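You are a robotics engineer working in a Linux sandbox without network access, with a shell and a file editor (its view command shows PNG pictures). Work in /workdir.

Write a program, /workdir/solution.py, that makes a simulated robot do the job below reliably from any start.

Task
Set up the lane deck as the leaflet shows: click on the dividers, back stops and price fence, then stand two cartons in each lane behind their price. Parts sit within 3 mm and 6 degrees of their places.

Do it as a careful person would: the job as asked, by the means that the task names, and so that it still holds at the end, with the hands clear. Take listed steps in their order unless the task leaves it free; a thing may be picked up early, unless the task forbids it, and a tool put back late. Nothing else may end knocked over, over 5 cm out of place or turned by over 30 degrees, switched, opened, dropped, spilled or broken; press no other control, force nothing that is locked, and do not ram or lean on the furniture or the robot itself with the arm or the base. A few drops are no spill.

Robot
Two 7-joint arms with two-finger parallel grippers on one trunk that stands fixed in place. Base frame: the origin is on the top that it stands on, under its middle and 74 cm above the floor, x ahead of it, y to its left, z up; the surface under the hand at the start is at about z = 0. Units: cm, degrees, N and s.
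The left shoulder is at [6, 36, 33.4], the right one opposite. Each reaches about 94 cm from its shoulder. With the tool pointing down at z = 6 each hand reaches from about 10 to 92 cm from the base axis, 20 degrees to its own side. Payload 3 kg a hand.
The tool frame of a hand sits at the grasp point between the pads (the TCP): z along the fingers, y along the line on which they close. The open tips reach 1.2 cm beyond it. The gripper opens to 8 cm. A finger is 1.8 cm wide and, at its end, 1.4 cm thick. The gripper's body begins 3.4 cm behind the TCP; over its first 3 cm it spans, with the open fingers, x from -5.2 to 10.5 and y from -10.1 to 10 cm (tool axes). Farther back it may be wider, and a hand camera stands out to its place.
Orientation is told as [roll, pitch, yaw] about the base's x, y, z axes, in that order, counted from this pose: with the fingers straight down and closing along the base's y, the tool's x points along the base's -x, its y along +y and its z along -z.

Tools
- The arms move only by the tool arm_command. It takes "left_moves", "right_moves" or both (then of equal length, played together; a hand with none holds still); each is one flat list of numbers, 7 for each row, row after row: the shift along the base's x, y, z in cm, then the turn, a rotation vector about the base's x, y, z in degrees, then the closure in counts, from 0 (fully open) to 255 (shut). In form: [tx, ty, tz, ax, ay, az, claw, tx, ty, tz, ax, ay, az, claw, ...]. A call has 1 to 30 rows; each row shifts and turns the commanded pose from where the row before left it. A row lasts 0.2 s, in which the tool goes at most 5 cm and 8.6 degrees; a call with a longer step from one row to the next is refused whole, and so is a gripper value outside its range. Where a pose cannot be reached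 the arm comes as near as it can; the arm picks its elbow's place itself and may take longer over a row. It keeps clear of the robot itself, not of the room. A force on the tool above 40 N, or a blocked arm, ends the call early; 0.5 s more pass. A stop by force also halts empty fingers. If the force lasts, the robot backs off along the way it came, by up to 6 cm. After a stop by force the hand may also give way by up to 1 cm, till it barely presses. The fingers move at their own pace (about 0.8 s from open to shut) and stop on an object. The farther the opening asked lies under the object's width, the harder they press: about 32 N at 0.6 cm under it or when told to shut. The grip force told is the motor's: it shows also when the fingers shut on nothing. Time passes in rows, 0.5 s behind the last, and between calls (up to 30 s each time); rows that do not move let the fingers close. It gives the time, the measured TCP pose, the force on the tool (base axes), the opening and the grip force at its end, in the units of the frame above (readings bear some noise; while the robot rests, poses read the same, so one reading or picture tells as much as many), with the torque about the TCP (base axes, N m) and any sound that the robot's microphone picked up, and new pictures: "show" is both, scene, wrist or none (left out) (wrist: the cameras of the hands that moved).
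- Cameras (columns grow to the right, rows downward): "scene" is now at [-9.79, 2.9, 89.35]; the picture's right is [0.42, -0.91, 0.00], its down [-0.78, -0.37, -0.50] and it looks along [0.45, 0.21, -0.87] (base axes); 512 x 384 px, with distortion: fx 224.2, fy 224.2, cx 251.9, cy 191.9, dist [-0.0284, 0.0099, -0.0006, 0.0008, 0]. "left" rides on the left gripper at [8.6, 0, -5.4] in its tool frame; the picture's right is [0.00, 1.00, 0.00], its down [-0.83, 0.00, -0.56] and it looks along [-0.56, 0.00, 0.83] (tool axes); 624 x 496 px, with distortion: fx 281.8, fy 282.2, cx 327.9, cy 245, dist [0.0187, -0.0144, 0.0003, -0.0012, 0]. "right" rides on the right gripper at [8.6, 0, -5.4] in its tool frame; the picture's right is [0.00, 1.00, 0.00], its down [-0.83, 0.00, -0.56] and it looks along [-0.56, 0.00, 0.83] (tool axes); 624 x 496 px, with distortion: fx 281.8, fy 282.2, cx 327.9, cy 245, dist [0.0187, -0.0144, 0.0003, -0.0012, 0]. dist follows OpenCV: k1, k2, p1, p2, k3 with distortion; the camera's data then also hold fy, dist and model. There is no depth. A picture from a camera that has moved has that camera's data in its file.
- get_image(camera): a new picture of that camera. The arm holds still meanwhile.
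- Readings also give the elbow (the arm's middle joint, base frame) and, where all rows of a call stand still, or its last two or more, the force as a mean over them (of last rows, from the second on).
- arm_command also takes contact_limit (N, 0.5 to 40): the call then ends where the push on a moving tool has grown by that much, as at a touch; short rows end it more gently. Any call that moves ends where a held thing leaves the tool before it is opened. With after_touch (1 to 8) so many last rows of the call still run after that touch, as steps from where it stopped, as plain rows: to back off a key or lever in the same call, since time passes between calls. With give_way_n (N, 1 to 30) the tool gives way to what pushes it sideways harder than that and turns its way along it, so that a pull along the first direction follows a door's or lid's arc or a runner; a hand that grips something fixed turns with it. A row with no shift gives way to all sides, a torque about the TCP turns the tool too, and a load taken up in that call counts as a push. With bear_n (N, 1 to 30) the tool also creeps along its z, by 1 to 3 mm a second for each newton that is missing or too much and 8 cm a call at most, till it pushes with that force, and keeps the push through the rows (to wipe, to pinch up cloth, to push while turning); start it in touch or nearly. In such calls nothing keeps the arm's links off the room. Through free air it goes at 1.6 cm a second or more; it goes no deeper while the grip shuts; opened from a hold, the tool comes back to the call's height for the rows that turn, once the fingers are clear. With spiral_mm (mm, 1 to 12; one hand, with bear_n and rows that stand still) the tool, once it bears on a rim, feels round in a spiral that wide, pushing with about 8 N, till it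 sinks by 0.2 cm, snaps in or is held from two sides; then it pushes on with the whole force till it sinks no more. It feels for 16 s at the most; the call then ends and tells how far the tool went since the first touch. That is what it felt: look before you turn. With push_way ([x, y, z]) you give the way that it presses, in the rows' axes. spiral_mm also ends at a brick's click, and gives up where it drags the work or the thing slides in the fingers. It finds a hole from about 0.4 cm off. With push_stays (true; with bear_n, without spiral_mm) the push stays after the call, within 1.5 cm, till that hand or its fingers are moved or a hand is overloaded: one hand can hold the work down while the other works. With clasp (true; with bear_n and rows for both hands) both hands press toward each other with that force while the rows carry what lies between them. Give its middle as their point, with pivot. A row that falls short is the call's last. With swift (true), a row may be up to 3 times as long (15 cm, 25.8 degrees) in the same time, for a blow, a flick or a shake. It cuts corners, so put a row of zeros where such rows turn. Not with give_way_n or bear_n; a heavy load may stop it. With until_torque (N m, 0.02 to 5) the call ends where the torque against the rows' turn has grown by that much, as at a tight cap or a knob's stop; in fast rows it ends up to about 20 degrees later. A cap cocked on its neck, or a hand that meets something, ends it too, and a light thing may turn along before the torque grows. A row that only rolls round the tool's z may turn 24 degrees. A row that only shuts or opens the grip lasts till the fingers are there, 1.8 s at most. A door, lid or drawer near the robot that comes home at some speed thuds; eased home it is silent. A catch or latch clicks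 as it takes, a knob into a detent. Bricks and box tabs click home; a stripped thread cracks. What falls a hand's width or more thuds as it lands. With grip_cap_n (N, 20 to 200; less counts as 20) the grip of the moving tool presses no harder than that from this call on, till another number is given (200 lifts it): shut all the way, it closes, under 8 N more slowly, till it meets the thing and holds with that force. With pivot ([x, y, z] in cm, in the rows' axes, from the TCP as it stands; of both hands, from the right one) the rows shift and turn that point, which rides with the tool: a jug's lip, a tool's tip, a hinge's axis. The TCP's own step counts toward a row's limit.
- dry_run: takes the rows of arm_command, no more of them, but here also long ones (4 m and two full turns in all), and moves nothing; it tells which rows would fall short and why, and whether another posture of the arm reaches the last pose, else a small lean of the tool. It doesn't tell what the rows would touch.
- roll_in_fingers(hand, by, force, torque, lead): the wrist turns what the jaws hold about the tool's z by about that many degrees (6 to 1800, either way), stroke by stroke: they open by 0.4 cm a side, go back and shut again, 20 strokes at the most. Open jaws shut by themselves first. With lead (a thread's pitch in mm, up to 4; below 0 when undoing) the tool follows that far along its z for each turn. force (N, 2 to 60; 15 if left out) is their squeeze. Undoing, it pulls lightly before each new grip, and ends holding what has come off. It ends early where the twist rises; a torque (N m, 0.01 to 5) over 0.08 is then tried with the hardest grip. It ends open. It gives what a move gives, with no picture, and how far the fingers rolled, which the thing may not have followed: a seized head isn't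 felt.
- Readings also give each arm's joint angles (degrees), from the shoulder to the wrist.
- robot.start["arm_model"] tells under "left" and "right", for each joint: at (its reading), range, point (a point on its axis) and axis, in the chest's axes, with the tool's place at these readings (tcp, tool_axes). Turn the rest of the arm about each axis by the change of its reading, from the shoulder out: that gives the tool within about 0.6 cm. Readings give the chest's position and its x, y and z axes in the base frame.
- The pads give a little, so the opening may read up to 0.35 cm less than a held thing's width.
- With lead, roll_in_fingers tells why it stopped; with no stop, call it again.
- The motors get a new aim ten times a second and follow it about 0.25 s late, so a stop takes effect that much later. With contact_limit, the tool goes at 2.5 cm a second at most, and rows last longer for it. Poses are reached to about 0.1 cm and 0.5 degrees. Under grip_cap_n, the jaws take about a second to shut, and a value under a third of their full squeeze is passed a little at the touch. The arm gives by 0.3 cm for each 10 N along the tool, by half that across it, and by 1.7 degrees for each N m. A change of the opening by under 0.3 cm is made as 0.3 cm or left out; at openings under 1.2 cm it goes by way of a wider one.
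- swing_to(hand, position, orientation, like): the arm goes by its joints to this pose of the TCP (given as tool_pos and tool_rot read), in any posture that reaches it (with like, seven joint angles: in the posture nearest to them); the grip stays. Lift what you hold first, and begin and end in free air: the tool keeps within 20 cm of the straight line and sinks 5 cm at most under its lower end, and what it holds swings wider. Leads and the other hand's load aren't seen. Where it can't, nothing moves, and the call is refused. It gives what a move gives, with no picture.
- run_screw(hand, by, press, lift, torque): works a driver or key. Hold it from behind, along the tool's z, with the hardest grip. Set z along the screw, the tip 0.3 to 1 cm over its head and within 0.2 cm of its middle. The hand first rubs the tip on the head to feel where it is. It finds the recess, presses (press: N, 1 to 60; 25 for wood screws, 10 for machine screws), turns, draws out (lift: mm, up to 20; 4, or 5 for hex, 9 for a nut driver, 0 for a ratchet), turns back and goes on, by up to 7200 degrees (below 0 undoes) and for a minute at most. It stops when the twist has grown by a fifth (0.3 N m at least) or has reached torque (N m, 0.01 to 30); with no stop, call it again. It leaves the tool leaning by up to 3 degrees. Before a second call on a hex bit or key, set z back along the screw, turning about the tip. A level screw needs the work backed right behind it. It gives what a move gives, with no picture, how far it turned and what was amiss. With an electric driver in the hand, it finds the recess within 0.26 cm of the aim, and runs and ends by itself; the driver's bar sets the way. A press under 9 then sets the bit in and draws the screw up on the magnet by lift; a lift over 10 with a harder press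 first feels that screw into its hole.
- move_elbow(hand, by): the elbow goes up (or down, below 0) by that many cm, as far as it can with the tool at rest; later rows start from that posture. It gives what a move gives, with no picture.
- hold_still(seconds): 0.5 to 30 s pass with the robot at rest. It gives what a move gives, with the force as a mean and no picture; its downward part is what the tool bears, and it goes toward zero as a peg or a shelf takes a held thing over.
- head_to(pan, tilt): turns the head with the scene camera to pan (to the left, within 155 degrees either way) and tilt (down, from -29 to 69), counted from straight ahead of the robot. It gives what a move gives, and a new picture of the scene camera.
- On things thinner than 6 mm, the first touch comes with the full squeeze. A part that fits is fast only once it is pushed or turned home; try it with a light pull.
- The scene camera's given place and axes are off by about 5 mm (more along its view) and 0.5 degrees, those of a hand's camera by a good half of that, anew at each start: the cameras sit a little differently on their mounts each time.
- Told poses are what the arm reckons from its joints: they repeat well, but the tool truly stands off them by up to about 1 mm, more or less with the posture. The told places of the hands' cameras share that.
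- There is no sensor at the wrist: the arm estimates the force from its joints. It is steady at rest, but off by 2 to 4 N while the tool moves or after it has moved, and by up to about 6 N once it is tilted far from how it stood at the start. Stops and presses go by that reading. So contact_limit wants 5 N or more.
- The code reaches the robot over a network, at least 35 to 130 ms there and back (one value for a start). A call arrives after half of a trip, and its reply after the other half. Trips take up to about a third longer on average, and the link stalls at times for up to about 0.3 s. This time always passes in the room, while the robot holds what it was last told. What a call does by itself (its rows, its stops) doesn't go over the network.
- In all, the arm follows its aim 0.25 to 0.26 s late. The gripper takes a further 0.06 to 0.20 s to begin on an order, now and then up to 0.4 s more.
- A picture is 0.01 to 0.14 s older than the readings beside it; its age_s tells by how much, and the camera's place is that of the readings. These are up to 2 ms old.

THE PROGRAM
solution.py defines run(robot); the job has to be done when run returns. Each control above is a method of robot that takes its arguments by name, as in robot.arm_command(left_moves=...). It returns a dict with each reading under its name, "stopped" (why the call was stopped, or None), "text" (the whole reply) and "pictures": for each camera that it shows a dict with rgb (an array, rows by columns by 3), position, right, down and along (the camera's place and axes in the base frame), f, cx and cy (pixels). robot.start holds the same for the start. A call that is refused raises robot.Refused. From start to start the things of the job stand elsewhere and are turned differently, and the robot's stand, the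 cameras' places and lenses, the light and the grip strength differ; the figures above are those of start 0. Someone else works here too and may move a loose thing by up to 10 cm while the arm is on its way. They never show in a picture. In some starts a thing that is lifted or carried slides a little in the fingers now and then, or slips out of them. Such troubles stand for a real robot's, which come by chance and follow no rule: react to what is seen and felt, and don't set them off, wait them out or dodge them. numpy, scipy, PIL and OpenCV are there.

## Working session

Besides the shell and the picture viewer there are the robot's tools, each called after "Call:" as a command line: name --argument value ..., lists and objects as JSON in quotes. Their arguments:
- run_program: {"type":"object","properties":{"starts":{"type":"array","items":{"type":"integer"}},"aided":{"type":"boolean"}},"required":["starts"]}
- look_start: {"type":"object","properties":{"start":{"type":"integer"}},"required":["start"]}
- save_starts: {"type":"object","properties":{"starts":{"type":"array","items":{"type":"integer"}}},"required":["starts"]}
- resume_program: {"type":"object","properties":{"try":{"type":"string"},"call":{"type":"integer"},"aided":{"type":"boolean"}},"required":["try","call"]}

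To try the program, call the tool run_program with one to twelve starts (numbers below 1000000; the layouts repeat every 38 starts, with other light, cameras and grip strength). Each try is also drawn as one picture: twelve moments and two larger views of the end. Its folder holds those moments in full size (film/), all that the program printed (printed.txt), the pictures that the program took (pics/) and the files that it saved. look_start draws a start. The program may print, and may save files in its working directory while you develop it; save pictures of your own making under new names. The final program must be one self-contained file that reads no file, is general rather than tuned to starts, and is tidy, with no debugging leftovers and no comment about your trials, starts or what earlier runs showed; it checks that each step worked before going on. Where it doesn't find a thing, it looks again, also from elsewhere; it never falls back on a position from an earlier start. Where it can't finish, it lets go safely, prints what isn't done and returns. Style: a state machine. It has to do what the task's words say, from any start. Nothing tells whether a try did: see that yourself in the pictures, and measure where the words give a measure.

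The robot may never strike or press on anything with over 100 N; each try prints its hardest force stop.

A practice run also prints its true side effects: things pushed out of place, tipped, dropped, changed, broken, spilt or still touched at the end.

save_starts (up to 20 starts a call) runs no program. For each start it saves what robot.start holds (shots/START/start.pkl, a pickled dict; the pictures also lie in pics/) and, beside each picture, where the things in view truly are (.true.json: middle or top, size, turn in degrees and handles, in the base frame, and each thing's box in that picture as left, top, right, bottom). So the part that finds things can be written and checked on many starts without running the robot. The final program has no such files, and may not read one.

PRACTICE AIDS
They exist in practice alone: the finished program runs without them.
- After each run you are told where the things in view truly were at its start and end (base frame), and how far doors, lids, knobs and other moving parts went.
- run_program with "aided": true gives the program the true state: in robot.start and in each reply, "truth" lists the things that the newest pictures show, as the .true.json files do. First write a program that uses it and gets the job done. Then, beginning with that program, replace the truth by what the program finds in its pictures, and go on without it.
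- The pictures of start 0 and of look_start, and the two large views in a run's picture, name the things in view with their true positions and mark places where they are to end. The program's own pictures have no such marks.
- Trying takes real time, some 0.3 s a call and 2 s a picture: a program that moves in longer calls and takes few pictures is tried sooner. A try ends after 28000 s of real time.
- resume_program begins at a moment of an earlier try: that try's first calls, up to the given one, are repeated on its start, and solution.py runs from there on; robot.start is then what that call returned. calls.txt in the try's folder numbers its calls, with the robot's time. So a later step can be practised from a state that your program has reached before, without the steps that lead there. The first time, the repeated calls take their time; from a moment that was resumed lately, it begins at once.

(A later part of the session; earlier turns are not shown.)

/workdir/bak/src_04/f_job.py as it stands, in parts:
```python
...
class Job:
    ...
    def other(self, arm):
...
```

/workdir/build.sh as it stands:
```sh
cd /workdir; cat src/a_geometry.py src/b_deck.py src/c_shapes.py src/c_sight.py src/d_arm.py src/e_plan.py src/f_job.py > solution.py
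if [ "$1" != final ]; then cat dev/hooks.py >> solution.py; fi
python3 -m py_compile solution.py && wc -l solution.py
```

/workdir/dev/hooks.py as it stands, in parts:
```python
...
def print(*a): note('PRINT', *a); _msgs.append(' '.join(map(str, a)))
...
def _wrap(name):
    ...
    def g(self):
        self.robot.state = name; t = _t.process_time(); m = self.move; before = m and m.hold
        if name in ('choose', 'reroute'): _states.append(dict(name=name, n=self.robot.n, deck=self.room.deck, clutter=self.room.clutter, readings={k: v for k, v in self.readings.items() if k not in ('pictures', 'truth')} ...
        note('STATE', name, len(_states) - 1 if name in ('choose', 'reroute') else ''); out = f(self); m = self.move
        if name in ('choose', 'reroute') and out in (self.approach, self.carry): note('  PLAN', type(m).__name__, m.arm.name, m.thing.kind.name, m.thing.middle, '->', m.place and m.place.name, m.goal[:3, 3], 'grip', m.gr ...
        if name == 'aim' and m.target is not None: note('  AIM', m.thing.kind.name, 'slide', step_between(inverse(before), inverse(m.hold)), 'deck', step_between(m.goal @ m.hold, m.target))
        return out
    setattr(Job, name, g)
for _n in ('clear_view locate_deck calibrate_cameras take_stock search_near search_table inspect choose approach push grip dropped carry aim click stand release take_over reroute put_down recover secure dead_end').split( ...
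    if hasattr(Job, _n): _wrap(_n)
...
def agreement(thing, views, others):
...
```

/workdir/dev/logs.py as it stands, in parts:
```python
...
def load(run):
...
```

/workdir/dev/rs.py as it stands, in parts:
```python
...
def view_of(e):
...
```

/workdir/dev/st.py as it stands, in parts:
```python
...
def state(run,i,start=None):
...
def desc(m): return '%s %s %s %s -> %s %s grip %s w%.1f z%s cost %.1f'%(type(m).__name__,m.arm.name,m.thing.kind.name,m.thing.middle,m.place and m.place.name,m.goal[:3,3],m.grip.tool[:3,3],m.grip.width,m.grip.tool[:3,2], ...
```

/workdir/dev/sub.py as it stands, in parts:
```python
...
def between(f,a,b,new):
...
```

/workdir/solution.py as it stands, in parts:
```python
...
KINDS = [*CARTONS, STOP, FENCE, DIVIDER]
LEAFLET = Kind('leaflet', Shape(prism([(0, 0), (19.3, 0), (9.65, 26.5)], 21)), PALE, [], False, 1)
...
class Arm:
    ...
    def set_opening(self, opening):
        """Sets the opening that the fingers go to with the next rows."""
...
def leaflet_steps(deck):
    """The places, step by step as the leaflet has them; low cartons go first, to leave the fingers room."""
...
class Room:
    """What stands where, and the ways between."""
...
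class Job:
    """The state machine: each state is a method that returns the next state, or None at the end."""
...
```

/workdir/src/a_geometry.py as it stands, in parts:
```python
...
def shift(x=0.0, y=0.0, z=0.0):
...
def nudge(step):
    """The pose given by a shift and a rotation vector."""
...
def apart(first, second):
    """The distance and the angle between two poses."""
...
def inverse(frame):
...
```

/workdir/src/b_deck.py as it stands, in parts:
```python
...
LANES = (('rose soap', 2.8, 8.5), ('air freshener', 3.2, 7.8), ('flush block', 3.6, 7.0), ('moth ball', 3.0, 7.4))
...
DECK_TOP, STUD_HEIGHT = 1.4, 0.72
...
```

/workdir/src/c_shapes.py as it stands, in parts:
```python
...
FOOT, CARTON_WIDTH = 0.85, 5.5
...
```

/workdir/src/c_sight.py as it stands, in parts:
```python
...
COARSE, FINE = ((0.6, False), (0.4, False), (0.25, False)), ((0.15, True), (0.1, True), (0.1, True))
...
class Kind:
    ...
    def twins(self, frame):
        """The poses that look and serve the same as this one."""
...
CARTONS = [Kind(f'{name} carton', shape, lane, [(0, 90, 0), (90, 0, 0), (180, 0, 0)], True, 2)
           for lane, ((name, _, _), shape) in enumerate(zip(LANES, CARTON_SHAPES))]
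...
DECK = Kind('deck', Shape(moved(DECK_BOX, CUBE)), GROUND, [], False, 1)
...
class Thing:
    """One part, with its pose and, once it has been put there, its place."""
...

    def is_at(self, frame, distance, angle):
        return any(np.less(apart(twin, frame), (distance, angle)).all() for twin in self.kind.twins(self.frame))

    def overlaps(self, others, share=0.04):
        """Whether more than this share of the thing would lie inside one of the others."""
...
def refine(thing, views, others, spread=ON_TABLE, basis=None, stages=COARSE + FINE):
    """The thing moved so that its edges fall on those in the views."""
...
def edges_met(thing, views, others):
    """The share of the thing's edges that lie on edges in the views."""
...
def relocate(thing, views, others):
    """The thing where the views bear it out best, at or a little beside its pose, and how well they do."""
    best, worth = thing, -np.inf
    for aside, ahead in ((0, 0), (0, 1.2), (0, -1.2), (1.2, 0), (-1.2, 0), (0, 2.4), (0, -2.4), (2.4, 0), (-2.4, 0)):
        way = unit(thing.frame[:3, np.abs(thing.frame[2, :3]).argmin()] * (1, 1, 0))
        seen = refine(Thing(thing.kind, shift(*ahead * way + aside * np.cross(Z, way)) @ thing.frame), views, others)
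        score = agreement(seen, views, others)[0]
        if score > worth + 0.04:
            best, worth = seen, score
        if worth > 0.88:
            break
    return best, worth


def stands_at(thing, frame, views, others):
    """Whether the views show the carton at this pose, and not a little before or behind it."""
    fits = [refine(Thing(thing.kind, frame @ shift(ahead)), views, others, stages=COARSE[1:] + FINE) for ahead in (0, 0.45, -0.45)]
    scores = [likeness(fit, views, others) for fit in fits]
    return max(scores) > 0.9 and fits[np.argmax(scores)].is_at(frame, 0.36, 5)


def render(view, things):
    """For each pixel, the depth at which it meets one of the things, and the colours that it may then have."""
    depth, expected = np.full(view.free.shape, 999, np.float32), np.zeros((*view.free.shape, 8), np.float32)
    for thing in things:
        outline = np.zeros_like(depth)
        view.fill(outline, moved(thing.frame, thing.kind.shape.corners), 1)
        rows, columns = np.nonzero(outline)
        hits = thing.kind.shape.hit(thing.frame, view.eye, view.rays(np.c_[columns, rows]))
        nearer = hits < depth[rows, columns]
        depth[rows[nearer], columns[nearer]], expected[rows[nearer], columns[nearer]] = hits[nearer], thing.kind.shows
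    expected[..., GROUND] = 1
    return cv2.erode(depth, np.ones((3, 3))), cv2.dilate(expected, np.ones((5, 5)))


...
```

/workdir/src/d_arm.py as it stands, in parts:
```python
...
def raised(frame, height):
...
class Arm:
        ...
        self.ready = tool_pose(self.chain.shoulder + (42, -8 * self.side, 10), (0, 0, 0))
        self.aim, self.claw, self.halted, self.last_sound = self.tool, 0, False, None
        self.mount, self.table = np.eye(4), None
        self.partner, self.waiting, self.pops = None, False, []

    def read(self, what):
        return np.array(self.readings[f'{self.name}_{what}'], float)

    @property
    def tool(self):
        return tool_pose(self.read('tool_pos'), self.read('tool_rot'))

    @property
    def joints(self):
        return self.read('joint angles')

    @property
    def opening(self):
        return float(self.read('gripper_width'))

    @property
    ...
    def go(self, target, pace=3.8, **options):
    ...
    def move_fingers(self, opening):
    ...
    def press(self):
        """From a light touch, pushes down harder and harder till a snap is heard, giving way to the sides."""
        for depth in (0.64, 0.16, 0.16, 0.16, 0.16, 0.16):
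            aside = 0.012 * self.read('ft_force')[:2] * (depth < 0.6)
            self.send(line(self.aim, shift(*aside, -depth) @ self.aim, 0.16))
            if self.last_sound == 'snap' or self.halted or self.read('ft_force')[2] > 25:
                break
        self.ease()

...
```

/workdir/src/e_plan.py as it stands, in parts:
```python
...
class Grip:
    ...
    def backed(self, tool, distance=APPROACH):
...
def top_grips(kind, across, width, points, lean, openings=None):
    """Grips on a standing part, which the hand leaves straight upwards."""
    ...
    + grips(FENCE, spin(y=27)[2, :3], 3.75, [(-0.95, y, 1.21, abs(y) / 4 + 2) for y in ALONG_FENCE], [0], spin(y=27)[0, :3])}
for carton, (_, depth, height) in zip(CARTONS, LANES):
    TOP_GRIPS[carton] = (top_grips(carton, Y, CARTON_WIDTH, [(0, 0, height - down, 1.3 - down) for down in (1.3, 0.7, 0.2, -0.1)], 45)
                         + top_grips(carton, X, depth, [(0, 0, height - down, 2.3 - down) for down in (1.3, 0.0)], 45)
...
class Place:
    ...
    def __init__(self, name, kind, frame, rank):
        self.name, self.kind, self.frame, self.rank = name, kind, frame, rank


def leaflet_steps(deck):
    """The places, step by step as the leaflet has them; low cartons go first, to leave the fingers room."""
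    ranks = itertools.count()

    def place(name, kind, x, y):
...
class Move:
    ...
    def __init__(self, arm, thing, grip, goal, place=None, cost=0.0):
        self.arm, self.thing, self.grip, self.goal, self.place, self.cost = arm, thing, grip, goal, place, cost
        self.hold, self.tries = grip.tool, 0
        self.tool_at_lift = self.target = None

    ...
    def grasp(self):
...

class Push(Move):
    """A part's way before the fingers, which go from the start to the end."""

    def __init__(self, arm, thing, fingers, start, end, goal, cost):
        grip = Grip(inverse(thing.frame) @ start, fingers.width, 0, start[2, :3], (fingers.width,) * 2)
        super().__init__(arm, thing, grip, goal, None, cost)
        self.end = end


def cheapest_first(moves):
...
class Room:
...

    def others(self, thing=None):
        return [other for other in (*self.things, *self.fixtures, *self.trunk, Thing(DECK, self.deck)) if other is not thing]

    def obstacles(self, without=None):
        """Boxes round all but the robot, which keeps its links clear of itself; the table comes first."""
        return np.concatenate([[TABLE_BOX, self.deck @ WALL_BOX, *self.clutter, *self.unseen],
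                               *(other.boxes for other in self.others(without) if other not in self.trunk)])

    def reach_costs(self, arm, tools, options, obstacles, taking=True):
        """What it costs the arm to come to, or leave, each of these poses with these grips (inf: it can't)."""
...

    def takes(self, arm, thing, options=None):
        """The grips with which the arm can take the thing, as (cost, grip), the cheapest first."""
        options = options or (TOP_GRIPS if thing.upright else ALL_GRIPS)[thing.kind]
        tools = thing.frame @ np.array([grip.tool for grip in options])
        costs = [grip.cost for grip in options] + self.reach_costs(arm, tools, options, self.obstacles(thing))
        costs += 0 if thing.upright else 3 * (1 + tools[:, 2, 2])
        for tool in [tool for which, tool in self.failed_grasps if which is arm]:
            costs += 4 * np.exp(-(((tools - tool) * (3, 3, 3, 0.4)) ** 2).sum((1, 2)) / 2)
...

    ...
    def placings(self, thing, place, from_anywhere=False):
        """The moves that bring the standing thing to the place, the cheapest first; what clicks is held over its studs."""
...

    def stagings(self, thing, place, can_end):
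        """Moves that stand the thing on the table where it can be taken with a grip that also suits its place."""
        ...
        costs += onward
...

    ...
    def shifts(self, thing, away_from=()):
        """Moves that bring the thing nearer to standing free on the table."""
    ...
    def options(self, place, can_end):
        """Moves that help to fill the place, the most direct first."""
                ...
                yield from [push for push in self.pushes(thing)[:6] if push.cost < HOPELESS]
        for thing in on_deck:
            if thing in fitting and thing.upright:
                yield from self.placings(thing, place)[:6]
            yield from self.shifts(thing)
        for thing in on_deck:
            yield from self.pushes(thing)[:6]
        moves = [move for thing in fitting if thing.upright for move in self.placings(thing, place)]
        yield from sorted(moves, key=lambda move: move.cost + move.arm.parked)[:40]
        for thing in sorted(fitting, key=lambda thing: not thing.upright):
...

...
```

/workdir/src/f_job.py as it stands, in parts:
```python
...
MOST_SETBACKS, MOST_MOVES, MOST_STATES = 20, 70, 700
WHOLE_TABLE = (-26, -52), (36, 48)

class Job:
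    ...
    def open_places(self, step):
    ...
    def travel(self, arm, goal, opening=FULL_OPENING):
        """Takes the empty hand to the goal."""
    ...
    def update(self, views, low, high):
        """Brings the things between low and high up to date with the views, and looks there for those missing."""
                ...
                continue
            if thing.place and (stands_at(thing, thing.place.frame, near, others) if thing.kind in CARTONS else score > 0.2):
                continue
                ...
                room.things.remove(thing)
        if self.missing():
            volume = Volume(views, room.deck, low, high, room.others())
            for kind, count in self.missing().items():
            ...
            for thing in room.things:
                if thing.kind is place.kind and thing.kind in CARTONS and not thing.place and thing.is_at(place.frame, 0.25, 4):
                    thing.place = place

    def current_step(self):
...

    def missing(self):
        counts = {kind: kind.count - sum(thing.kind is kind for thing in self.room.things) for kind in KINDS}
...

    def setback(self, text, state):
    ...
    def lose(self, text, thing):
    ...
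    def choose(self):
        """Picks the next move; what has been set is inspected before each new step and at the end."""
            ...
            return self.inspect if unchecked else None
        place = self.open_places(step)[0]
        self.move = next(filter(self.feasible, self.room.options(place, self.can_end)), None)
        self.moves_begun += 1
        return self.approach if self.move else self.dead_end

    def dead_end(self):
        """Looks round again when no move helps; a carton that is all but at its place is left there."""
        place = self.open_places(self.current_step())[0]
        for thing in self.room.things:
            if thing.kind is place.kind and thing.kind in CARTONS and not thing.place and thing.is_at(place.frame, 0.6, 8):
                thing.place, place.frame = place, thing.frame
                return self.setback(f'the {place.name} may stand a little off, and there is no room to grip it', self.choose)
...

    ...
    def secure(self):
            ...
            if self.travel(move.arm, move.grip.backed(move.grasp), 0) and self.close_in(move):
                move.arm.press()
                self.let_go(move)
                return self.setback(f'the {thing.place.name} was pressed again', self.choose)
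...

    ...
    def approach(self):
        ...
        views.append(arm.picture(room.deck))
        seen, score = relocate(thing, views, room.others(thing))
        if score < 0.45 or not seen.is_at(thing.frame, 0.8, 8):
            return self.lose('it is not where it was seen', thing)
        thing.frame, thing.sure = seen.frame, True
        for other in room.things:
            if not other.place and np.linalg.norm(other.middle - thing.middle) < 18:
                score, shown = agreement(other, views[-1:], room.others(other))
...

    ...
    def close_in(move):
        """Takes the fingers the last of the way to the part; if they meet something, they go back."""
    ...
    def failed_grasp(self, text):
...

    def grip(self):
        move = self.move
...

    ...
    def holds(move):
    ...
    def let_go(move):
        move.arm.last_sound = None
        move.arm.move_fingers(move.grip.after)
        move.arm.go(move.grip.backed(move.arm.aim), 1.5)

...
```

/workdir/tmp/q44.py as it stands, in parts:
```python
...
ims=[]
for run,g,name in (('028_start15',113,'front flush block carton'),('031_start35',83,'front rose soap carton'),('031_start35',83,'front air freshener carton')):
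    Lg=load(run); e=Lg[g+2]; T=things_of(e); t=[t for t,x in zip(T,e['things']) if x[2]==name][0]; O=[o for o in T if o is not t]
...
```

```bash
cd /workdir && cat > tmp/e9.py <<'EOF'
from dev.sub import *
between(S,'def stands_at(','def render(','''def in_lane(thing, views, others):
    """The carton where the views show it, at or a little before or behind its pose, or None."""
    fits = [refine(Thing(thing.kind, thing.frame @ shift(ahead)), views, others, stages=COARSE[1:] + FINE) for ahead in (0, 0.45, -0.45)]
    scores = [agreement(fit, views, others)[0] + 0.3 * edges_met(fit, views, others) for fit in fits]
    return fits[np.argmax(scores)] if max(scores) > 0.5 else None


''')
sub(S,'''        if score > worth + 0.04:
            best, worth = seen, score
        if worth > 0.88:
            break
    return best, worth
''','''        score -= 0.4 * seen.overlaps([other for other in others if other.kind is thing.kind], 0.2)
        if score > worth + 0.04:
            best, worth = seen, score
        if worth > 0.88:
            break
    return best, worth
''')
sub(A,'for depth in (0.64, 0.16, 0.16, 0.16, 0.16, 0.16):','for depth in (0.48, *[0.16] * 6):')
sub(A,'(depth < 0.6)','(depth < 0.4)')
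# plan
sub(P,'''for carton, (_, depth, height) in zip(CARTONS, LANES):
''','''NUDGE_GRIPS = {}
for carton, (_, depth, height) in zip(CARTONS, LANES):
    NUDGE_GRIPS[carton] = top_grips(carton, Y, CARTON_WIDTH, [(0, 0, height + 0.4, 0)], 30, (CARTON_WIDTH + 0.65,) * 2)
''')
sub(P,'''        self.name, self.kind, self.frame, self.rank = name, kind, frame, rank
''','''        self.name, self.kind, self.frame, self.rank = name, kind, frame, rank
        self.nudges = 0

    def just_missed_by(self, thing):
        return thing.kind is self.kind and thing.kind in CARTONS and not thing.place and thing.upright and thing.is_at(self.frame, 0.9, 10)
''')
sub(P,'self.tool_at_lift = self.target = None','self.tool_at_lift = self.target = self.end = None')
sub(P,'''class Push(Move):''','''class Nudge(Move):
    """A carton's way, within its lane, over the last bit to its place."""

    def __init__(self, arm, thing, grip, place, cost):
        goal = min(place.kind.twins(place.frame), key=lambda goal: apart(thing.frame, goal)[1])
        super().__init__(arm, thing, grip, goal, place, cost)
        self.end = goal @ grip.tool


class Push(Move):''')
sub(P,'''    def others(self, thing=None):
        return [other for other in (*self.things, *self.fixtures, *self.trunk, Thing(DECK, self.deck)) if other is not thing]

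    def obstacles(self, without=None):''','''    def others(self, *without):
        return [other for other in (*self.things, *self.fixtures, *self.trunk, Thing(DECK, self.deck)) if other not in without]

    def obstacles(self, *without):''')
sub(P,'self.others(without) if other not in self.trunk','self.others(*without) if other not in self.trunk')
sub(P,'''    def takes(self, arm, thing, options=None):''','''    def takes(self, arm, thing, options=None, ignored=()):''')
sub(P,'self.reach_costs(arm, tools, options, self.obstacles(thing))\n        costs += 0 if','self.reach_costs(arm, tools, options, self.obstacles(thing, *ignored))\n        costs += 0 if')
sub(P,'''    def stagings(self''','''    def nudges(self, thing, place):
        """The moves that shift a carton by its very top, where the fingers fit in beside the others."""
        beside = [other for other in self.things if other.kind in CARTONS and other.upright and abs(other.lowest - thing.lowest) < 0.3]
        return cheapest_first([Nudge(arm, thing, grip, place, cost + arm.parked) for arm in self.arms
                               for cost, grip in self.takes(arm, thing, NUDGE_GRIPS[thing.kind], beside)])

    def stagings(self''')
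sub(P,'''        for thing in on_deck:
            if thing in fitting and thing.upright:
                yield from self.placings(thing, place)[:6]
            yield from self.shifts(thing)
''','''        for thing in on_deck:
            if place.just_missed_by(thing) and place.nudges < 3:
                yield from self.nudges(thing, place)[:6]
            if thing in fitting and thing.upright:
                yield from self.placings(thing, place)[:6]
        for thing in on_deck:
            yield from self.shifts(thing)
''')
# job
between(J,'''            if thing.place and (stands_at''','''        if self.missing():
            volume''','''            if thing.place and thing.kind not in CARTONS and score > 0.2:
                continue
            seen = in_lane(thing, near, others) if thing.kind in CARTONS and thing.upright and thing.lowest > 1 else None
            seen, score = (seen, 1.0) if seen else relocate(thing, near, others)
            if thing.place and score > 0.2 and seen.is_at(thing.place.frame, *(CLOSE_ENOUGH if thing.kind in CARTONS else (0.35, 5))):
                continue
            if thing.place:
                self.setback(f'the {thing.place.name} is off its place', None)
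            thing.frame, thing.place = seen.frame, None
            if score < 0.55:
                room.things.remove(thing)
''')
sub(J,'''                if thing.kind is place.kind and thing.kind in CARTONS and not thing.place and thing.is_at(place.frame, 0.25, 4):
''','''                if place.just_missed_by(thing) and thing.is_at(place.frame, *CLOSE_ENOUGH):
''')
sub(J,'''            if thing.kind is place.kind and thing.kind in CARTONS and not thing.place and thing.is_at(place.frame, 0.6, 8):
''','''            if place.just_missed_by(thing):
''')
sub(J,'WHOLE_TABLE =','CLOSE_ENOUGH = 0.25, 4.5\nWHOLE_TABLE =')
sub(J,'''        place = self.open_places(step)[0]
        self.move = next(filter(self.feasible, self.room.options(place, self.can_end)), None)
        self.moves_begun += 1
        return self.approach if self.move else self.dead_end
''','''        self.move = next(filter(self.feasible, self.room.options(self.next_place(), self.can_end)), None)
        self.moves_begun += 1
        return self.nudge if isinstance(self.move, Nudge) else self.approach if self.move else self.dead_end
''')
sub(J,'''        place = self.open_places(self.current_step())[0]
''','''        place = self.next_place()
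''')
sub(J,'''    def missing(self):''','''    def next_place(self):
        return max(self.open_places(self.current_step()), key=lambda place: any(map(place.just_missed_by, self.room.things)))

    def missing(self):''')
sub(J,'''        onward = [move.end] if isinstance(move, Push) else \\
''','''        onward = [move.end] if move.end is not None else \\
''')
sub(J,'''        if score < 0.45 or not seen.is_at(thing.frame, 0.8, 8):
            return self.lose('it is not where it was seen', thing)
''','''        if score < 0.45 and score + edges_met(seen, views, room.others(thing)) < 0.95 or not seen.is_at(thing.frame, 0.8, 8):
            return self.failed_grasp('it is not where it was seen')
''')
sub(J,'''    def grip(self):''','''    def nudge(self):
        """Shifts a carton by as much as it was seen to be off, without lifting it out of its lane."""
        move, arm = self.move, self.move.arm
        move.place.nudges += 1
        if not (self.travel(arm, move.grip.backed(move.grasp), move.grip.before) and self.close_in(move)):
            return self.failed_grasp('the fingers met something')
        arm.move_fingers(0)
        end = move.goal @ inverse(move.thing.frame) @ arm.tool
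        for tool in (raised(arm.tool, 0.3), raised(end, 0.3), end) if self.holds(move) else ():
            arm.go(tool, 0.3, contact_limit=7)
        return self.release

    def grip(self):''')
sub(J,'''                move.arm.press()
                self.let_go(move)''','''                move.arm.last_sound = None
                move.arm.press()
                self.let_go(move)''')
sub(H,'secure dead_end','secure dead_end nudge')
sub(H,'out in (self.approach, self.carry)','out in (self.approach, self.carry, self.nudge)')
EOF
python3 -m tmp.e9 && grep -n "others(\|obstacles(" src/*.py | grep -v "others()\|obstacles()\|(thing)\|(move.thing)" ; cat > tmp/q45.py <<'EOF'
from dev.st import *
from dev.logs import view_of,load
Lg=load('031_start35')
j=state('031_start35',24); room=j.room
for t in room.things:
    if t.place: t.place=[p for s in j.steps for p in s if p.name==t.place.name][0]
V=[view_of(Lg[i]) for i in (83,84,85)]
t0=time.time(); j.update(V,(-25,-32),(22,32)); print(time.time()-t0)
j.inspected=[t for t in room.things if t.place]
for k in range(2):
    s=j.choose(); print(s.__name__,desc(j.move),j.move.end[:3,3]-j.move.grasp[:3,3]); j.move.thing.place=j.move.place; j.inspected.append(j.move.thing)
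for i in (88,94):
    e=Lg[i]; v=view_of(e); T=[Thing(KK[n],f) for n,f,_ in e['things']]
    t=T[e['move'][0]]; O=[o for o in T if o is not t]; s,sc=relocate(t,[v],O); print(i,t.middle,s.middle,sc,agreement(s,[v],O),edges_met(s,[v],O))
EOF
python3 -m tmp.q45
```

```text
src/e_plan.py:175:    def others(self, *without):
src/e_plan.py:178:    def obstacles(self, *without):
src/e_plan.py:181:                               *(other.boxes for other in self.others(*without) if other not in self.trunk)])
src/e_plan.py:243:        costs = [grip.cost for grip in options] + self.reach_costs(arm, tools, options, self.obstacles(thing, *ignored))
src/f_job.py:301:                score, shown = agreement(other, views[-1:], room.others(other))
src/f_job.py:510:        move, arm, obstacles = self.move, self.move.arm, self.room.obstacles(self.move.thing)
the front rose soap carton is off its place
the front moth ball carton is off its place
the front air freshener carton is off its place
1.4695677757263184
nudge Nudge right moth ball carton [28.39  9.7   5.1 ] -> front moth ball carton [28.16  9.53  1.4 ] grip [0.  0.  7.8] w5.5 z[ 0.  0. -1.] cost 0.0 [-0.24 -0.16 -0.  ]
nudge Nudge right air freshener carton [28.8  24.81  5.3 ] -> front air freshener carton [28.33 24.93  1.4 ] grip [0.  0.  8.2] w5.5 z[-0.5   0.   -0.87] cost 1.0 [-0.47  0.12 -0.  ]
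88 [28.17 32.63  5.65] [27.95 32.63  5.65] 0.45576615865513614 (np.float64(0.45576615865513614), np.float64(0.9805024884960176)) 0.4597857665082798
94 [28.52 32.63  5.65] [27.82 32.59  5.65] 0.4295739255558652 (np.float64(0.4295739255558652), np.float64(0.9833969754257521)) 0.3802672047264806
```

```bash
cd /workdir && cat > tmp/e10.py <<'EOF'
from dev.sub import *
sub(S,'def in_lane(thing, views, others):','def along_lane(thing, views, others):')
sub(S,'''    def is_at(self, frame''','''    @property
    def in_lane(self):
        return self.kind in CARTONS and self.upright and abs(self.lowest - DECK_TOP) < 0.3

    def is_at(self, frame''')
sub(P,'''thing.kind is self.kind and thing.kind in CARTONS and not thing.place and thing.upright and thing.is_at''','''thing.kind is self.kind and thing.in_lane and not thing.place and thing.is_at''')
sub(P,'''        beside = [other for other in self.things if other.kind in CARTONS and other.upright and abs(other.lowest - thing.lowest) < 0.3]
''','''        beside = [other for other in self.things if other.in_lane]
''')
between(J,'''            seen = in_lane(''','''            if thing.place:
                self.setback''','''            seen = along_lane(thing, near, others) if thing.in_lane else None
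            seen, score = (seen, 1.0) if seen else relocate(thing, near, others)
            if thing.place and score > 0.2 and seen.is_at(thing.place.frame, *(CLOSE_ENOUGH if thing.in_lane else (0.35, 5))):
                thing.frame = seen.frame if thing.in_lane else thing.frame
                continue
''')
between(J,'''        seen, score = relocate(thing, views, room.others(thing))''','''        for other in room.things:
            if not other.place and np''','''        if not (thing.in_lane and agreement(thing, views, room.others(thing))[0] > 0.25):
            seen, score = relocate(thing, views, room.others(thing))
            if score < 0.45 or not seen.is_at(thing.frame, 0.8, 8):
                return self.failed_grasp('it is not where it was seen')
            thing.frame, thing.sure = seen.frame, True
''')
EOF
python3 -m tmp.e10 && python3 -m tmp.q45 | head -6 && sh build.sh && sed -n 466,470p runs/031_start35/calls.txt;  sed -n 477,481p runs/031_start35/calls.txt
```

```text
the front rose soap carton is off its place
the front moth ball carton is off its place
the front air freshener carton is off its place
1.3770802021026611
nudge Nudge right moth ball carton [28.39  9.7   5.1 ] -> front moth ball carton [28.16  9.53  1.4 ] grip [0.  0.  7.8] w5.5 z[ 0.  0. -1.] cost 0.0 [-0.24 -0.16 -0.  ]
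nudge Nudge right air freshener carton [28.77 24.81  5.3 ] -> front air freshener carton [28.33 24.93  1.4 ] grip [0.  0.  8.2] w5.5 z[-0.5   0.   -0.87] cost 1.0 [-0.43  0.12 -0.  ]
2269 solution.py
466 817.1 s arm_command
467 817.7 s dry_run
468 824.3 s arm_command
469 827.8 s arm_command
470 830.0 s swing_to
477 837.4 s dry_run
478 838.7 s arm_command
479 838.9 s get_image
480 841.5 s dry_run
481 847.4 s arm_command
```

```bash
cd /workdir && cat build.sh && cat > dev/resume.py <<'EOF'
"""python3 -m dev.resume RUN STATE [extra python] : appends a dev start-up to solution.py that restores a logged 'choose' state."""
import sys,pickle,base64
run,i=sys.argv[1],int(sys.argv[2]); extra=sys.argv[3] if len(sys.argv)>3 else 'pass'
S=pickle.load(open('runs/%s/states.pkl'%run,'rb'))[i]; Lg=pickle.load(open('runs/%s/log.pkl'%run,'rb'))
arms={e['arm']:(e['mount'].tolist(),e['table'].tolist()) for e in Lg if e['table'] is not None and e['arm']!='scene'}
data=dict(deck=S['deck'].tolist(),clutter=[c.tolist() for c in S['clutter']],things=[(n,f.tolist(),p) for n,f,p in S['things']],arms=arms)
import glob
st=pickle.load(open('shots/0/start.pkl','rb'))
open('solution.py','a').write('''
_D=%r
def _restore(self):
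    self.room=Room(self.arms,np.array(_D['deck'])); self.steps=leaflet_steps(self.room.deck); P={p.name:p for s in self.steps for p in s}
    KK={k.name:k for k in [*KINDS,LEAFLET]}; self.room.clutter=[np.array(c) for c in _D['clutter']]
    for n,f,pl in _D['things']:
        if n in KK:
            t=Thing(KK[n],np.array(f)); t.place=P.get(pl); (self.room.fixtures if n=='leaflet' else self.room.things).append(t)
    for a in self.arms: a.mount,a.table=map(np.array,_D['arms'][a.name]); a.set_opening(a.opening)
    %s
    return self.choose
Job.clear_view=_restore
'''%(data,extra))
print('resume at call',S['n'])
EOF
python3 -m dev.resume 031_start35 24 && python3 -c "import solution"
```

```text
cd /workdir; cat src/a_geometry.py src/b_deck.py src/c_shapes.py src/c_sight.py src/d_arm.py src/e_plan.py src/f_job.py > solution.py
if [ "$1" != final ]; then cat dev/hooks.py >> solution.py; fi
python3 -m py_compile solution.py && wc -l solution.py
resume at call 466
```

Call:
resume_program --try "runs/031_start35" --call 466 --aided true

```text
start 35: the program ran to its end; ended at 904 s after 59 calls; force stops 0; side effects: none; picture: runs/032_start35/film.png
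truly, at the start (base frame, cm): rose soap carton middle [41.5, -4.5, 4.3], turned -108.0 degrees; rose soap carton middle [42.9, -15.2, 4.3], turned -101.0 degrees; air freshener carton middle [18.3, -4.0, 3.9], turned -70.0 degrees; air freshener carton middle [25.4, -5.3, 3.9], turned -79.0 degrees; flush block carton middle [51.4, -0.8, 3.5], turned -104.0 degrees; flush block carton middle [53.6, -13.1, 3.5], turned -110.0 degrees; moth ball carton middle [31.8, -6.8, 3.7], turned -89.0 degrees; moth ball carton middle [33.0, -18.4, 3.7], turned -118.0 degrees; lane divider middle [31.3, 58.6, 2.0], turned -115.0 degrees; lane divider middle [29.4, 47.5, 2.0], turned -92.0 degrees; lane divider middle [27.6, 43.4, 2.0], turned -98.0 degrees; back stop middle [45.6, 59.3, 2.8], turned -107.0 degrees; back stop middle [38.5, 44.2, 2.8], turned -88.0 degrees; back stop middle [57.7, 44.7, 2.8], turned -89.0 degrees; back stop middle [39.7, 51.0, 2.8], turned -65.0 degrees; price fence middle [46.6, 22.4, 1.7], turned -93.0 degrees
truly, at the end (base frame, cm): rose soap carton middle [31.4, 32.6, 5.7], turned -90.0 degrees; rose soap carton middle [28.2, 32.7, 5.7], turned -91.0 degrees; air freshener carton middle [28.3, 24.9, 5.3], turned -90.0 degrees; air freshener carton middle [32.0, 25.0, 5.3], turned -90.0 degrees; flush block carton middle [32.6, 17.1, 4.9], turned -90.0 degrees; flush block carton middle [28.5, 17.2, 4.9], turned -90.0 degrees; moth ball carton middle [31.6, 9.5, 5.1], turned -90.0 degrees; moth ball carton middle [28.3, 9.5, 5.1], turned -90.0 degrees; lane divider middle [33.4, 13.3, 3.4], turned -90.0 degrees; lane divider middle [33.4, 5.6, 3.4], turned -90.0 degrees; lane divider middle [33.4, 36.4, 3.4], turned -90.0 degrees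; lane divider middle [33.4, 21.0, 3.4], turned -90.0 degrees; lane divider middle [33.4, 28.7, 3.4], turned -90.0 degrees; back stop middle [34.3, 32.6, 4.2], turned -91.0 degrees; back stop middle [35.9, 17.2, 4.2], turned -91.0 degrees; back stop middle [34.7, 9.5, 4.2], turned -90.0 degrees
the front rose soap carton is off its place | the front moth ball carton is off its place | the front air freshener carton is off its place | the lane deck is set up cpu 9
```

```bash
cd /workdir && cp -r src bak/src_12 && sh build.sh && cat src/a_geometry.py src/b_deck.py src/c_shapes.py
```

```text
2269 solution.py
"""Sets up the lane deck: dividers, back stops and price fence, then the rear and the front cartons.

Lengths are in cm, angles in degrees and poses are 4 x 4 matrices. The deck's frame has its origin on
the table under the middle of the studs, x from the fence to the back stops and y to the left.
"""
import itertools
import math
import re

import cv2
import numpy as np
from scipy.optimize import least_squares
from scipy.spatial import ConvexHull
from scipy.spatial.transform import Rotation


# ---------------------------------------------------------------------------------------- geometry

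X, Y, Z = np.eye(3)


def pose(position=(0, 0, 0), rotation=np.eye(3)):
    result = np.eye(4)
    result[:3, :3], result[:3, 3] = rotation, position
    return result


def shift(x=0.0, y=0.0, z=0.0):
    return pose((x, y, z))


def spin(x=0.0, y=0.0, z=0.0):
    """The turn by a rotation vector."""
    return pose(rotation=Rotation.from_rotvec((x, y, z), degrees=True).as_matrix())


def nudge(step):
    """The pose given by a shift and a rotation vector."""
    return shift(*step[:3]) @ spin(*step[3:])


def step_between(first, second):
    """The shift and the rotation vector from one pose to another, in their parent's axes."""
    turn = Rotation.from_matrix(second[:3, :3] @ first[:3, :3].T).as_rotvec(degrees=True)
    return np.r_[second[:3, 3] - first[:3, 3], turn]


def apart(first, second):
    """The distance and the angle between two poses."""
    step = step_between(first, second)
    return np.linalg.norm(step[:3]), np.linalg.norm(step[3:])


def inverse(frame):
    return np.linalg.inv(frame)


def moved(frame, points):
    return np.asarray(points, float) @ frame[:3, :3].T + frame[:3, 3]


def unit(vectors):
    return vectors / np.maximum(np.linalg.norm(vectors, axis=-1, keepdims=True), 1e-9)


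def wrap(angle, middle=0.0):
    return (angle - middle + 180) % 360 - 180 + middle


def box(x0, x1, y0, y1, z0, z1):
    """A box, as the matrix that maps the cube from -1 to 1 onto it."""
    low, high = np.array([x0, y0, z0], float), np.array([x1, y1, z1], float)
    return pose((low + high) / 2, np.diag(np.abs(high - low) / 2))


CUBE = np.array(list(itertools.product((-1.0, 1.0), repeat=3)))


def clearance(bodies, obstacles, far=3.0):
    """For each body, a row of boxes, its least gap to the obstacles (boxes), by separating axes."""
    bodies = np.asarray(bodies)
    obstacles = np.broadcast_to(obstacles, (len(bodies),) + np.shape(obstacles)[-3:])
    reach = [np.abs(boxes[..., :3, :3]).sum(-1) for boxes in (bodies, obstacles)]
    offset = np.abs(bodies[:, :, None, :3, 3] - obstacles[:, None, :, :3, 3])
    body, i, j = np.nonzero((offset - reach[0][:, :, None] - reach[1][:, None]).max(-1) < far)
    first, second = bodies[body, i, :3], obstacles[body, j, :3]
    a, b = (unit(boxes[..., :3].transpose(0, 2, 1)) for boxes in (first, second))
    axes = np.concatenate([a, b, unit(np.cross(a[:, :, None], b[:, None]).reshape(-1, 9, 3))], axis=1)
    gaps = np.abs(axes @ (first - second)[..., 3:])[..., 0]
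    gaps -= np.abs(axes @ first[..., :3]).sum(-1) + np.abs(axes @ second[..., :3]).sum(-1)
    gaps[np.linalg.norm(axes, axis=-1) < 0.5] = -np.inf
    least = np.full(len(bodies), float(far))
    np.minimum.at(least, body, gaps.max(axis=1))
    return least


# ---------------------------------------------------------------------------------------- the deck

LANES = (('rose soap', 2.8, 8.5), ('air freshener', 3.2, 7.8), ('flush block', 3.6, 7.0), ('moth ball', 3.0, 7.4))
LANE_WIDTH, LANE_FRONT, LANE_PLAY = 7.7, -6.8, 0.8
LANE_Y = [LANE_WIDTH * (1.5 - lane) for lane in range(len(LANES))]
DIVIDER_Y = [LANE_WIDTH * (2 - line_number) for line_number in range(len(LANES) + 1)]
STOP_X = [LANE_FRONT + 2 * depth + LANE_PLAY + 1.3 for _, depth, _ in LANES]
FENCE_X = -7.6
DECK_TOP, STUD_HEIGHT = 1.4, 0.72
DECK_BOX = box(-9.3, 7.4, -17.8, 17.8, 0, DECK_TOP)
STUDS = np.array([(FENCE_X, y, DECK_TOP) for y in (13, -13)]
                 + [(x, y, DECK_TOP) for y in DIVIDER_Y for x in (-5, 5)]
                 + [(x, y + side, DECK_TOP) for x, y in zip(STOP_X, LANE_Y) for side in (1.2, -1.2)])
STUD_OUTLINE = np.array([(radius * math.cos(angle), radius * math.sin(angle), height)
                         for radius, height in ((0.3, 0), (0.3, 0.42), (0.13, STUD_HEIGHT))
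                         for angle in np.arange(16) * math.pi / 8])
STUD_MIDDLE = np.array([0, 0, 0.3])


# ---------------------------------------------------------------------------------------- pictures

class View:
    """A picture freed of distortion, with the pose of its camera."""

    def __init__(self, picture, mount=np.eye(4), hand=()):
        self.focal = np.array([picture['f'], picture.get('fy', picture['f'])])
        self.centre = np.array([picture['cx'], picture['cy']])
        lens = np.array([[self.focal[0], 0, self.centre[0]], [0, self.focal[1], self.centre[1]], [0, 0, 1]])
        self.size = picture['rgb'].shape[1::-1]
        maps = cv2.initUndistortRectifyMap(lens, np.array(picture.get('dist', [0.0] * 5), float), None, lens,
                                           self.size, cv2.CV_32FC1)
        self.rgb = cv2.remap(np.uint8(picture['rgb']), *maps, cv2.INTER_CUBIC, borderMode=cv2.BORDER_REPLICATE)
        axes = Rotation.from_matrix(np.array([picture['right'], picture['down'], picture['along']]).T)
        self.told = pose(picture['position'], axes.as_matrix())
        self.frame = self.told @ mount
        self.free = np.zeros(self.size[::-1], np.float32)
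        self.free[5:-5, 5:-5] = 1
        for part in hand:
            self.fill(self.free, moved(part, CUBE), 0)
        self.free = cv2.erode(self.free, np.ones((5, 5)))

    @property
    def eye(self):
        return self.frame[:3, 3]

    def project(self, points, frame=None):
        frame = self.frame if frame is None else frame
        local = (points - frame[:3, 3]) @ frame[:3, :3]
        return local[..., :2] / np.maximum(local[..., 2:], 0.2) * self.focal + self.centre

    def rays(self, pixels):
        flat = (pixels - self.centre) / self.focal
        return np.concatenate([flat, np.ones_like(flat[..., :1])], -1) @ self.frame[:3, :3].T

    def on_level(self, pixels, height):
        rays = self.rays(pixels)
        return self.eye + rays * (height - self.eye[2]) / np.minimum(rays[..., 2:], -1e-3)

    def colours(self, pixels):
        return sample(self.classes, pixels) / np.float32(255)

    def fill(self, image, points, value):
        """Paints the outline of a convex body."""
        corners = np.clip(self.project(points), -20000, 20000)
        cv2.fillConvexPoly(image, cv2.convexHull(np.int32(np.round(corners * 16))), value, shift=4)


def sample(image, pixels):
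    """The image at these pixels, interpolated, and zero outside it."""
    flat = np.float32(pixels).reshape(-1, 2)
    padded = np.resize(flat, (len(flat) // 256 + 1, 256, 2)) if len(flat) else np.zeros((1, 1, 2), np.float32)
    values = cv2.remap(image, padded, None, cv2.INTER_LINEAR)
    return values.reshape(-1, *image.shape[2:])[:len(flat)].reshape(pixels.shape[:-1] + image.shape[2:])


def grid(xs, ys, zs):
    return np.stack(np.meshgrid(xs, ys, zs, indexing='ij'), -1)


def blur(image, sigma):
    return cv2.GaussianBlur(image, (0, 0), sigma)


def blueness(view):
    return np.log((np.float32(view.rgb[..., 2]) + 12) / (np.float32(view.rgb[..., 0]) + 12))


def find_deck(view):
    """The deck's rough pose: a blue plate with the table all round it."""
    cell = 0.5
    points = grid(np.arange(-10, 85, cell), np.arange(-70, 95, cell), [DECK_TOP])[:, :, 0]
    pixels = view.project(points)
    blue = sample(blueness(view), pixels) * sample(view.free, pixels)
    patch = grid(*[np.arange(-24, 24.1, cell)] * 2, [0])[:, :, 0]
    best, found = 0.6, None
    for yaw in range(-30, 31, 2):
        outside = (np.abs(moved(spin(z=-yaw), patch)) - np.diag(DECK_BOX)[:3]).max(-1, where=[True, True, False], initial=-9)
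        plate, table = outside < 0, (outside > 0) & (outside < 3)
        match = cv2.matchTemplate(blue, np.float32(plate), cv2.TM_CCOEFF_NORMED, mask=np.float32(plate | table))
        match[~np.isfinite(match) | (match > 1)] = 0
        at = np.unravel_index(match.argmax(), match.shape)
        if match[at] > best:
            middle = points[at[0] + len(patch) // 2, at[1] + len(patch) // 2]
            best, found = match[at], shift(*middle[:2]) @ spin(z=yaw) @ shift(*-DECK_BOX[:2, 3])
    return found


def align_deck(view, deck):
    """The deck's pose near a rough one at which its studs fall on the pale spots, or None."""
    cell = 0.1
    pixels = view.project(moved(deck, grid(np.arange(-16, 16, cell), np.arange(-24, 24, cell), [DECK_TOP + 0.3])[:, :, 0]))
    blue = sample(blueness(view), pixels)
    spots = np.clip(blur(blue, 7) - blur(blue, 2), -0.05, 0.1) * sample(view.free, pixels)
    moves = grid(np.arange(-35, 36), np.arange(-35, 36), [0]).reshape(-1, 3)[:, :2]
    best, found = 0.025, None
    for yaw in np.arange(-7, 7.1, 0.5):
        cells = np.int32(np.round((moved(spin(z=yaw), STUDS)[:, :2] + (16, 24)) / cell))[None] + moves[:, None]
        match = spots[cells[..., 0], cells[..., 1]].mean(1)
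        if match.max() > best:
            best, found = match.max(), deck @ shift(*moves[match.argmax()] * cell) @ spin(z=yaw)
    return found


def find_studs(view, deck, studs, reach):
    """Those of the studs that show within so many cm of where they are expected, and their pixels."""
    pale = np.float32(view.rgb[..., 0]) - view.rgb[..., 2]
    found, pixels = [], []
    for stud in studs:
        middle = moved(deck, stud + STUD_MIDDLE)
        expected, outline = view.project(middle), view.project(moved(deck, stud + STUD_OUTLINE))
        half = int(np.abs(outline - expected).max()) + 4
        search = int(reach * view.focal[0] / np.linalg.norm(middle - view.eye)) + 2
        corner = np.int32(np.round(expected)) - half
        (left, top), (right, bottom) = corner - search, corner + 2 * half + search + 1
        if min(left, top) < 0 or right > view.size[0] or bottom > view.size[1] or not view.free[top:bottom, left:right].all():
            continue
        fine = np.zeros((8 * half + 4,) * 2, np.float32)
        cv2.fillConvexPoly(fine, cv2.convexHull(np.int32(np.round(((outline - corner) * 4 + 1.5) * 16))), 1, shift=4)
        template = blur(cv2.resize(fine, None, fx=0.25, fy=0.25, interpolation=cv2.INTER_AREA), 1)
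        match = cv2.matchTemplate(pale[top:bottom, left:right], template, cv2.TM_CCOEFF_NORMED)
        row, column = np.unravel_index(match.argmax(), match.shape)
        if match.max() > 0.7 and 0 < min(row, column) and max(row, column) < 2 * search:
            peak = [(a - c) / (a - 2 * b + c) / 2 for a, b, c in (match[row, column - 1:column + 2], match[row - 1:row + 2, column])]
            found.append(stud + STUD_MIDDLE)
            pixels.append(expected + (column - search, row - search) + peak)
    return np.reshape(found, (-1, 3)), np.reshape(pixels, (-1, 2))


def calibrate(views, deck):
    """From each hand's views of the studs: the deck's pose, and how each camera sits off its told pose."""
    sightings = []
    for hand, own_views in enumerate(views):
        for view in own_views:
            near = align_deck(view, deck)
            studs, pixels = find_studs(view, near, STUDS, 0.3) if near is not None else ((), ())
            if len(studs) >= 8:
                sightings.append((hand, view, studs, pixels))
    if any(sum(seen[0] == hand for seen in sightings) < 3 for hand in range(len(views))):
        return None

    def unpack(values):
        steps = values[3:].reshape(-1, 6)
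        return deck @ shift(*values[:2]) @ spin(z=values[2]), steps[:len(views)], steps[len(views):]

    def errors(values):
        placed, mounts, slack = unpack(values)
        misses = [view.project(moved(placed, studs), view.told @ nudge(mounts[hand] + own)) - pixels
                  for (hand, view, studs, pixels), own in zip(sightings, slack)]
        return np.concatenate([part.ravel() for part in (*misses, slack * np.repeat([8, 5], 3), mounts * 0.6)])

    fit = least_squares(errors, np.zeros(3 + 6 * (len(views) + len(sightings))), loss='soft_l1', f_scale=0.4)
    placed, mounts, _ = unpack(fit.x)
    return (placed, [nudge(mount) for mount in mounts]) if np.median(np.abs(fit.fun)) < 0.5 else None


# ---------------------------------------------------------------------------------------- the parts

def prism(outline, half_width):
    """The corners of a body with this outline in x and z."""
    return np.array([(x, y, z) for x, z in outline for y in (-half_width, half_width)], float)


def block(x0, x1, half_width, top):
    return prism([(x0, 0), (x1, 0), (x1, top), (x0, top)], half_width)


class Shape:
    """A body made of convex pieces, with points spread over its faces and along its edges."""

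    def __init__(self, *pieces):
        self.pieces, self.corners = pieces, np.concatenate(pieces)
        self.boxes = np.array([box(*np.c_[piece.min(0), piece.max(0)].ravel()) for piece in pieces])
        self.middle = (self.corners.min(0) + self.corners.max(0)) / 2
        self.radius = np.linalg.norm(self.corners - self.middle, axis=1).max()
        self.planes = [np.unique(ConvexHull(piece).equations.round(6), axis=0) for piece in pieces]
        edges, faces = [], []
        for piece, planes in zip(pieces, self.planes):
            on_plane = np.abs(planes[:, :3] @ piece.T + planes[:, 3:]) < 1e-4
            for a, b in itertools.combinations(range(len(planes)), 2):
                ends = piece[on_plane[a] & on_plane[b]]
                if len(ends) == 2 and planes[a, :3] @ planes[b, :3] < 0.8:
                    count = min(math.ceil(np.linalg.norm(ends[1] - ends[0]) / 0.3), 50)
                    edges += [(point, unit(ends[1] - ends[0]), planes[a, :3], planes[b, :3])
                              for point in np.linspace(*ends, 2 * count + 1)[1::2]]
            for plane, corners in zip(planes, on_plane):
                faces += [(point, plane[:3]) for point in self.spread(piece[corners], plane[:3])]
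        edges, faces = np.array(edges), np.array(faces)
        covered = [self.depth(edges[:, 0] + 0.02 * (edges[:, 2 + side] - edges[:, 3 - side] * lean)) > 0
                   for side in (0, 1) for lean in (-1, 1)]
        self.edges = edges[~(covered[0] | covered[1] | covered[3])]
        self.faces = faces[self.depth(faces[:, 0] + 0.02 * faces[:, 1]) < 0]

    @staticmethod
    def spread(corners, normal, pitch=0.55):
        across = unit(np.cross(normal, np.eye(3)[np.abs(normal).argmin()]))
        axes = np.array([across, np.cross(normal, across)])
        flat = (corners - corners[0]) @ axes.T
        steps = [np.linspace(low, high, 2 * max(1, round((high - low) / pitch)) + 1)[1::2]
                 for low, high in zip(flat.min(0), flat.max(0))]
        points = grid(*steps, [0]).reshape(-1, 3)[:, :2]
        sides = ConvexHull(flat).equations
        return corners[0] + points[(points @ sides[:, :2].T + sides[:, 2]).max(1) < 0] @ axes

    def depth(self, points):
        """How far inside the body the points lie; below zero outside it."""
        return np.max([-(points @ planes[:, :3].T + planes[:, 3]).max(-1) for planes in self.planes], axis=0)

    def hit(self, frame, eye, rays):
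        """At what multiple of each ray from the eye the body in this pose is met (inf: never)."""
        eye, rays = (eye - frame[:3, 3]) @ frame[:3, :3], rays @ frame[:3, :3]
        nearest = np.full(rays.shape[:-1], np.inf)
        for planes in self.planes:
            slope = rays @ planes[:, :3].T + 1e-12
            cross = -(planes[:, :3] @ eye + planes[:, 3]) / slope
            enter, leave = np.where(slope < 0, cross, 0).max(-1), np.where(slope > 0, cross, np.inf).min(-1)
            nearest = np.where(enter < leave, np.minimum(nearest, enter), nearest)
        return nearest


def rounded_blade(half_length, top, radius):
    arc = [(half_length - radius + radius * math.cos(angle), top - radius + radius * math.sin(angle))
           for angle in np.radians([0, 30, 60, 90])]
    return [(side * x, z) for x, z in [(half_length, FOOT), *arc] for side in (1, -1)]


FOOT, CARTON_WIDTH = 0.85, 5.5
DIVIDER_SHAPE = Shape(block(-6.2, 6.2, 0.8, FOOT), prism(rounded_blade(6.0, 4.0, 0.8), 0.15))
STOP_SHAPE = Shape(block(-1.3, -0.9, 2.1, 5.6), block(-0.9, 1.3, 2.1, FOOT),
                   prism([(-0.9, FOOT), (1.1, FOOT), (-0.9, 3.5)], 0.175))
STOP_SHAPE.boxes[2] = shift(0.1, 0, 2.175) @ spin(y=-37) @ box(-0.5, 0, -0.175, 0.175, -1.66, 1.66)
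FENCE_SHAPE = Shape(block(-0.8, -0.5, 16.3, 3.4), block(-0.5, 0.8, 16.3, FOOT))
CARTON_SHAPES = [Shape(block(-depth / 2, depth / 2, CARTON_WIDTH / 2, height)) for _, depth, height in LANES]
```

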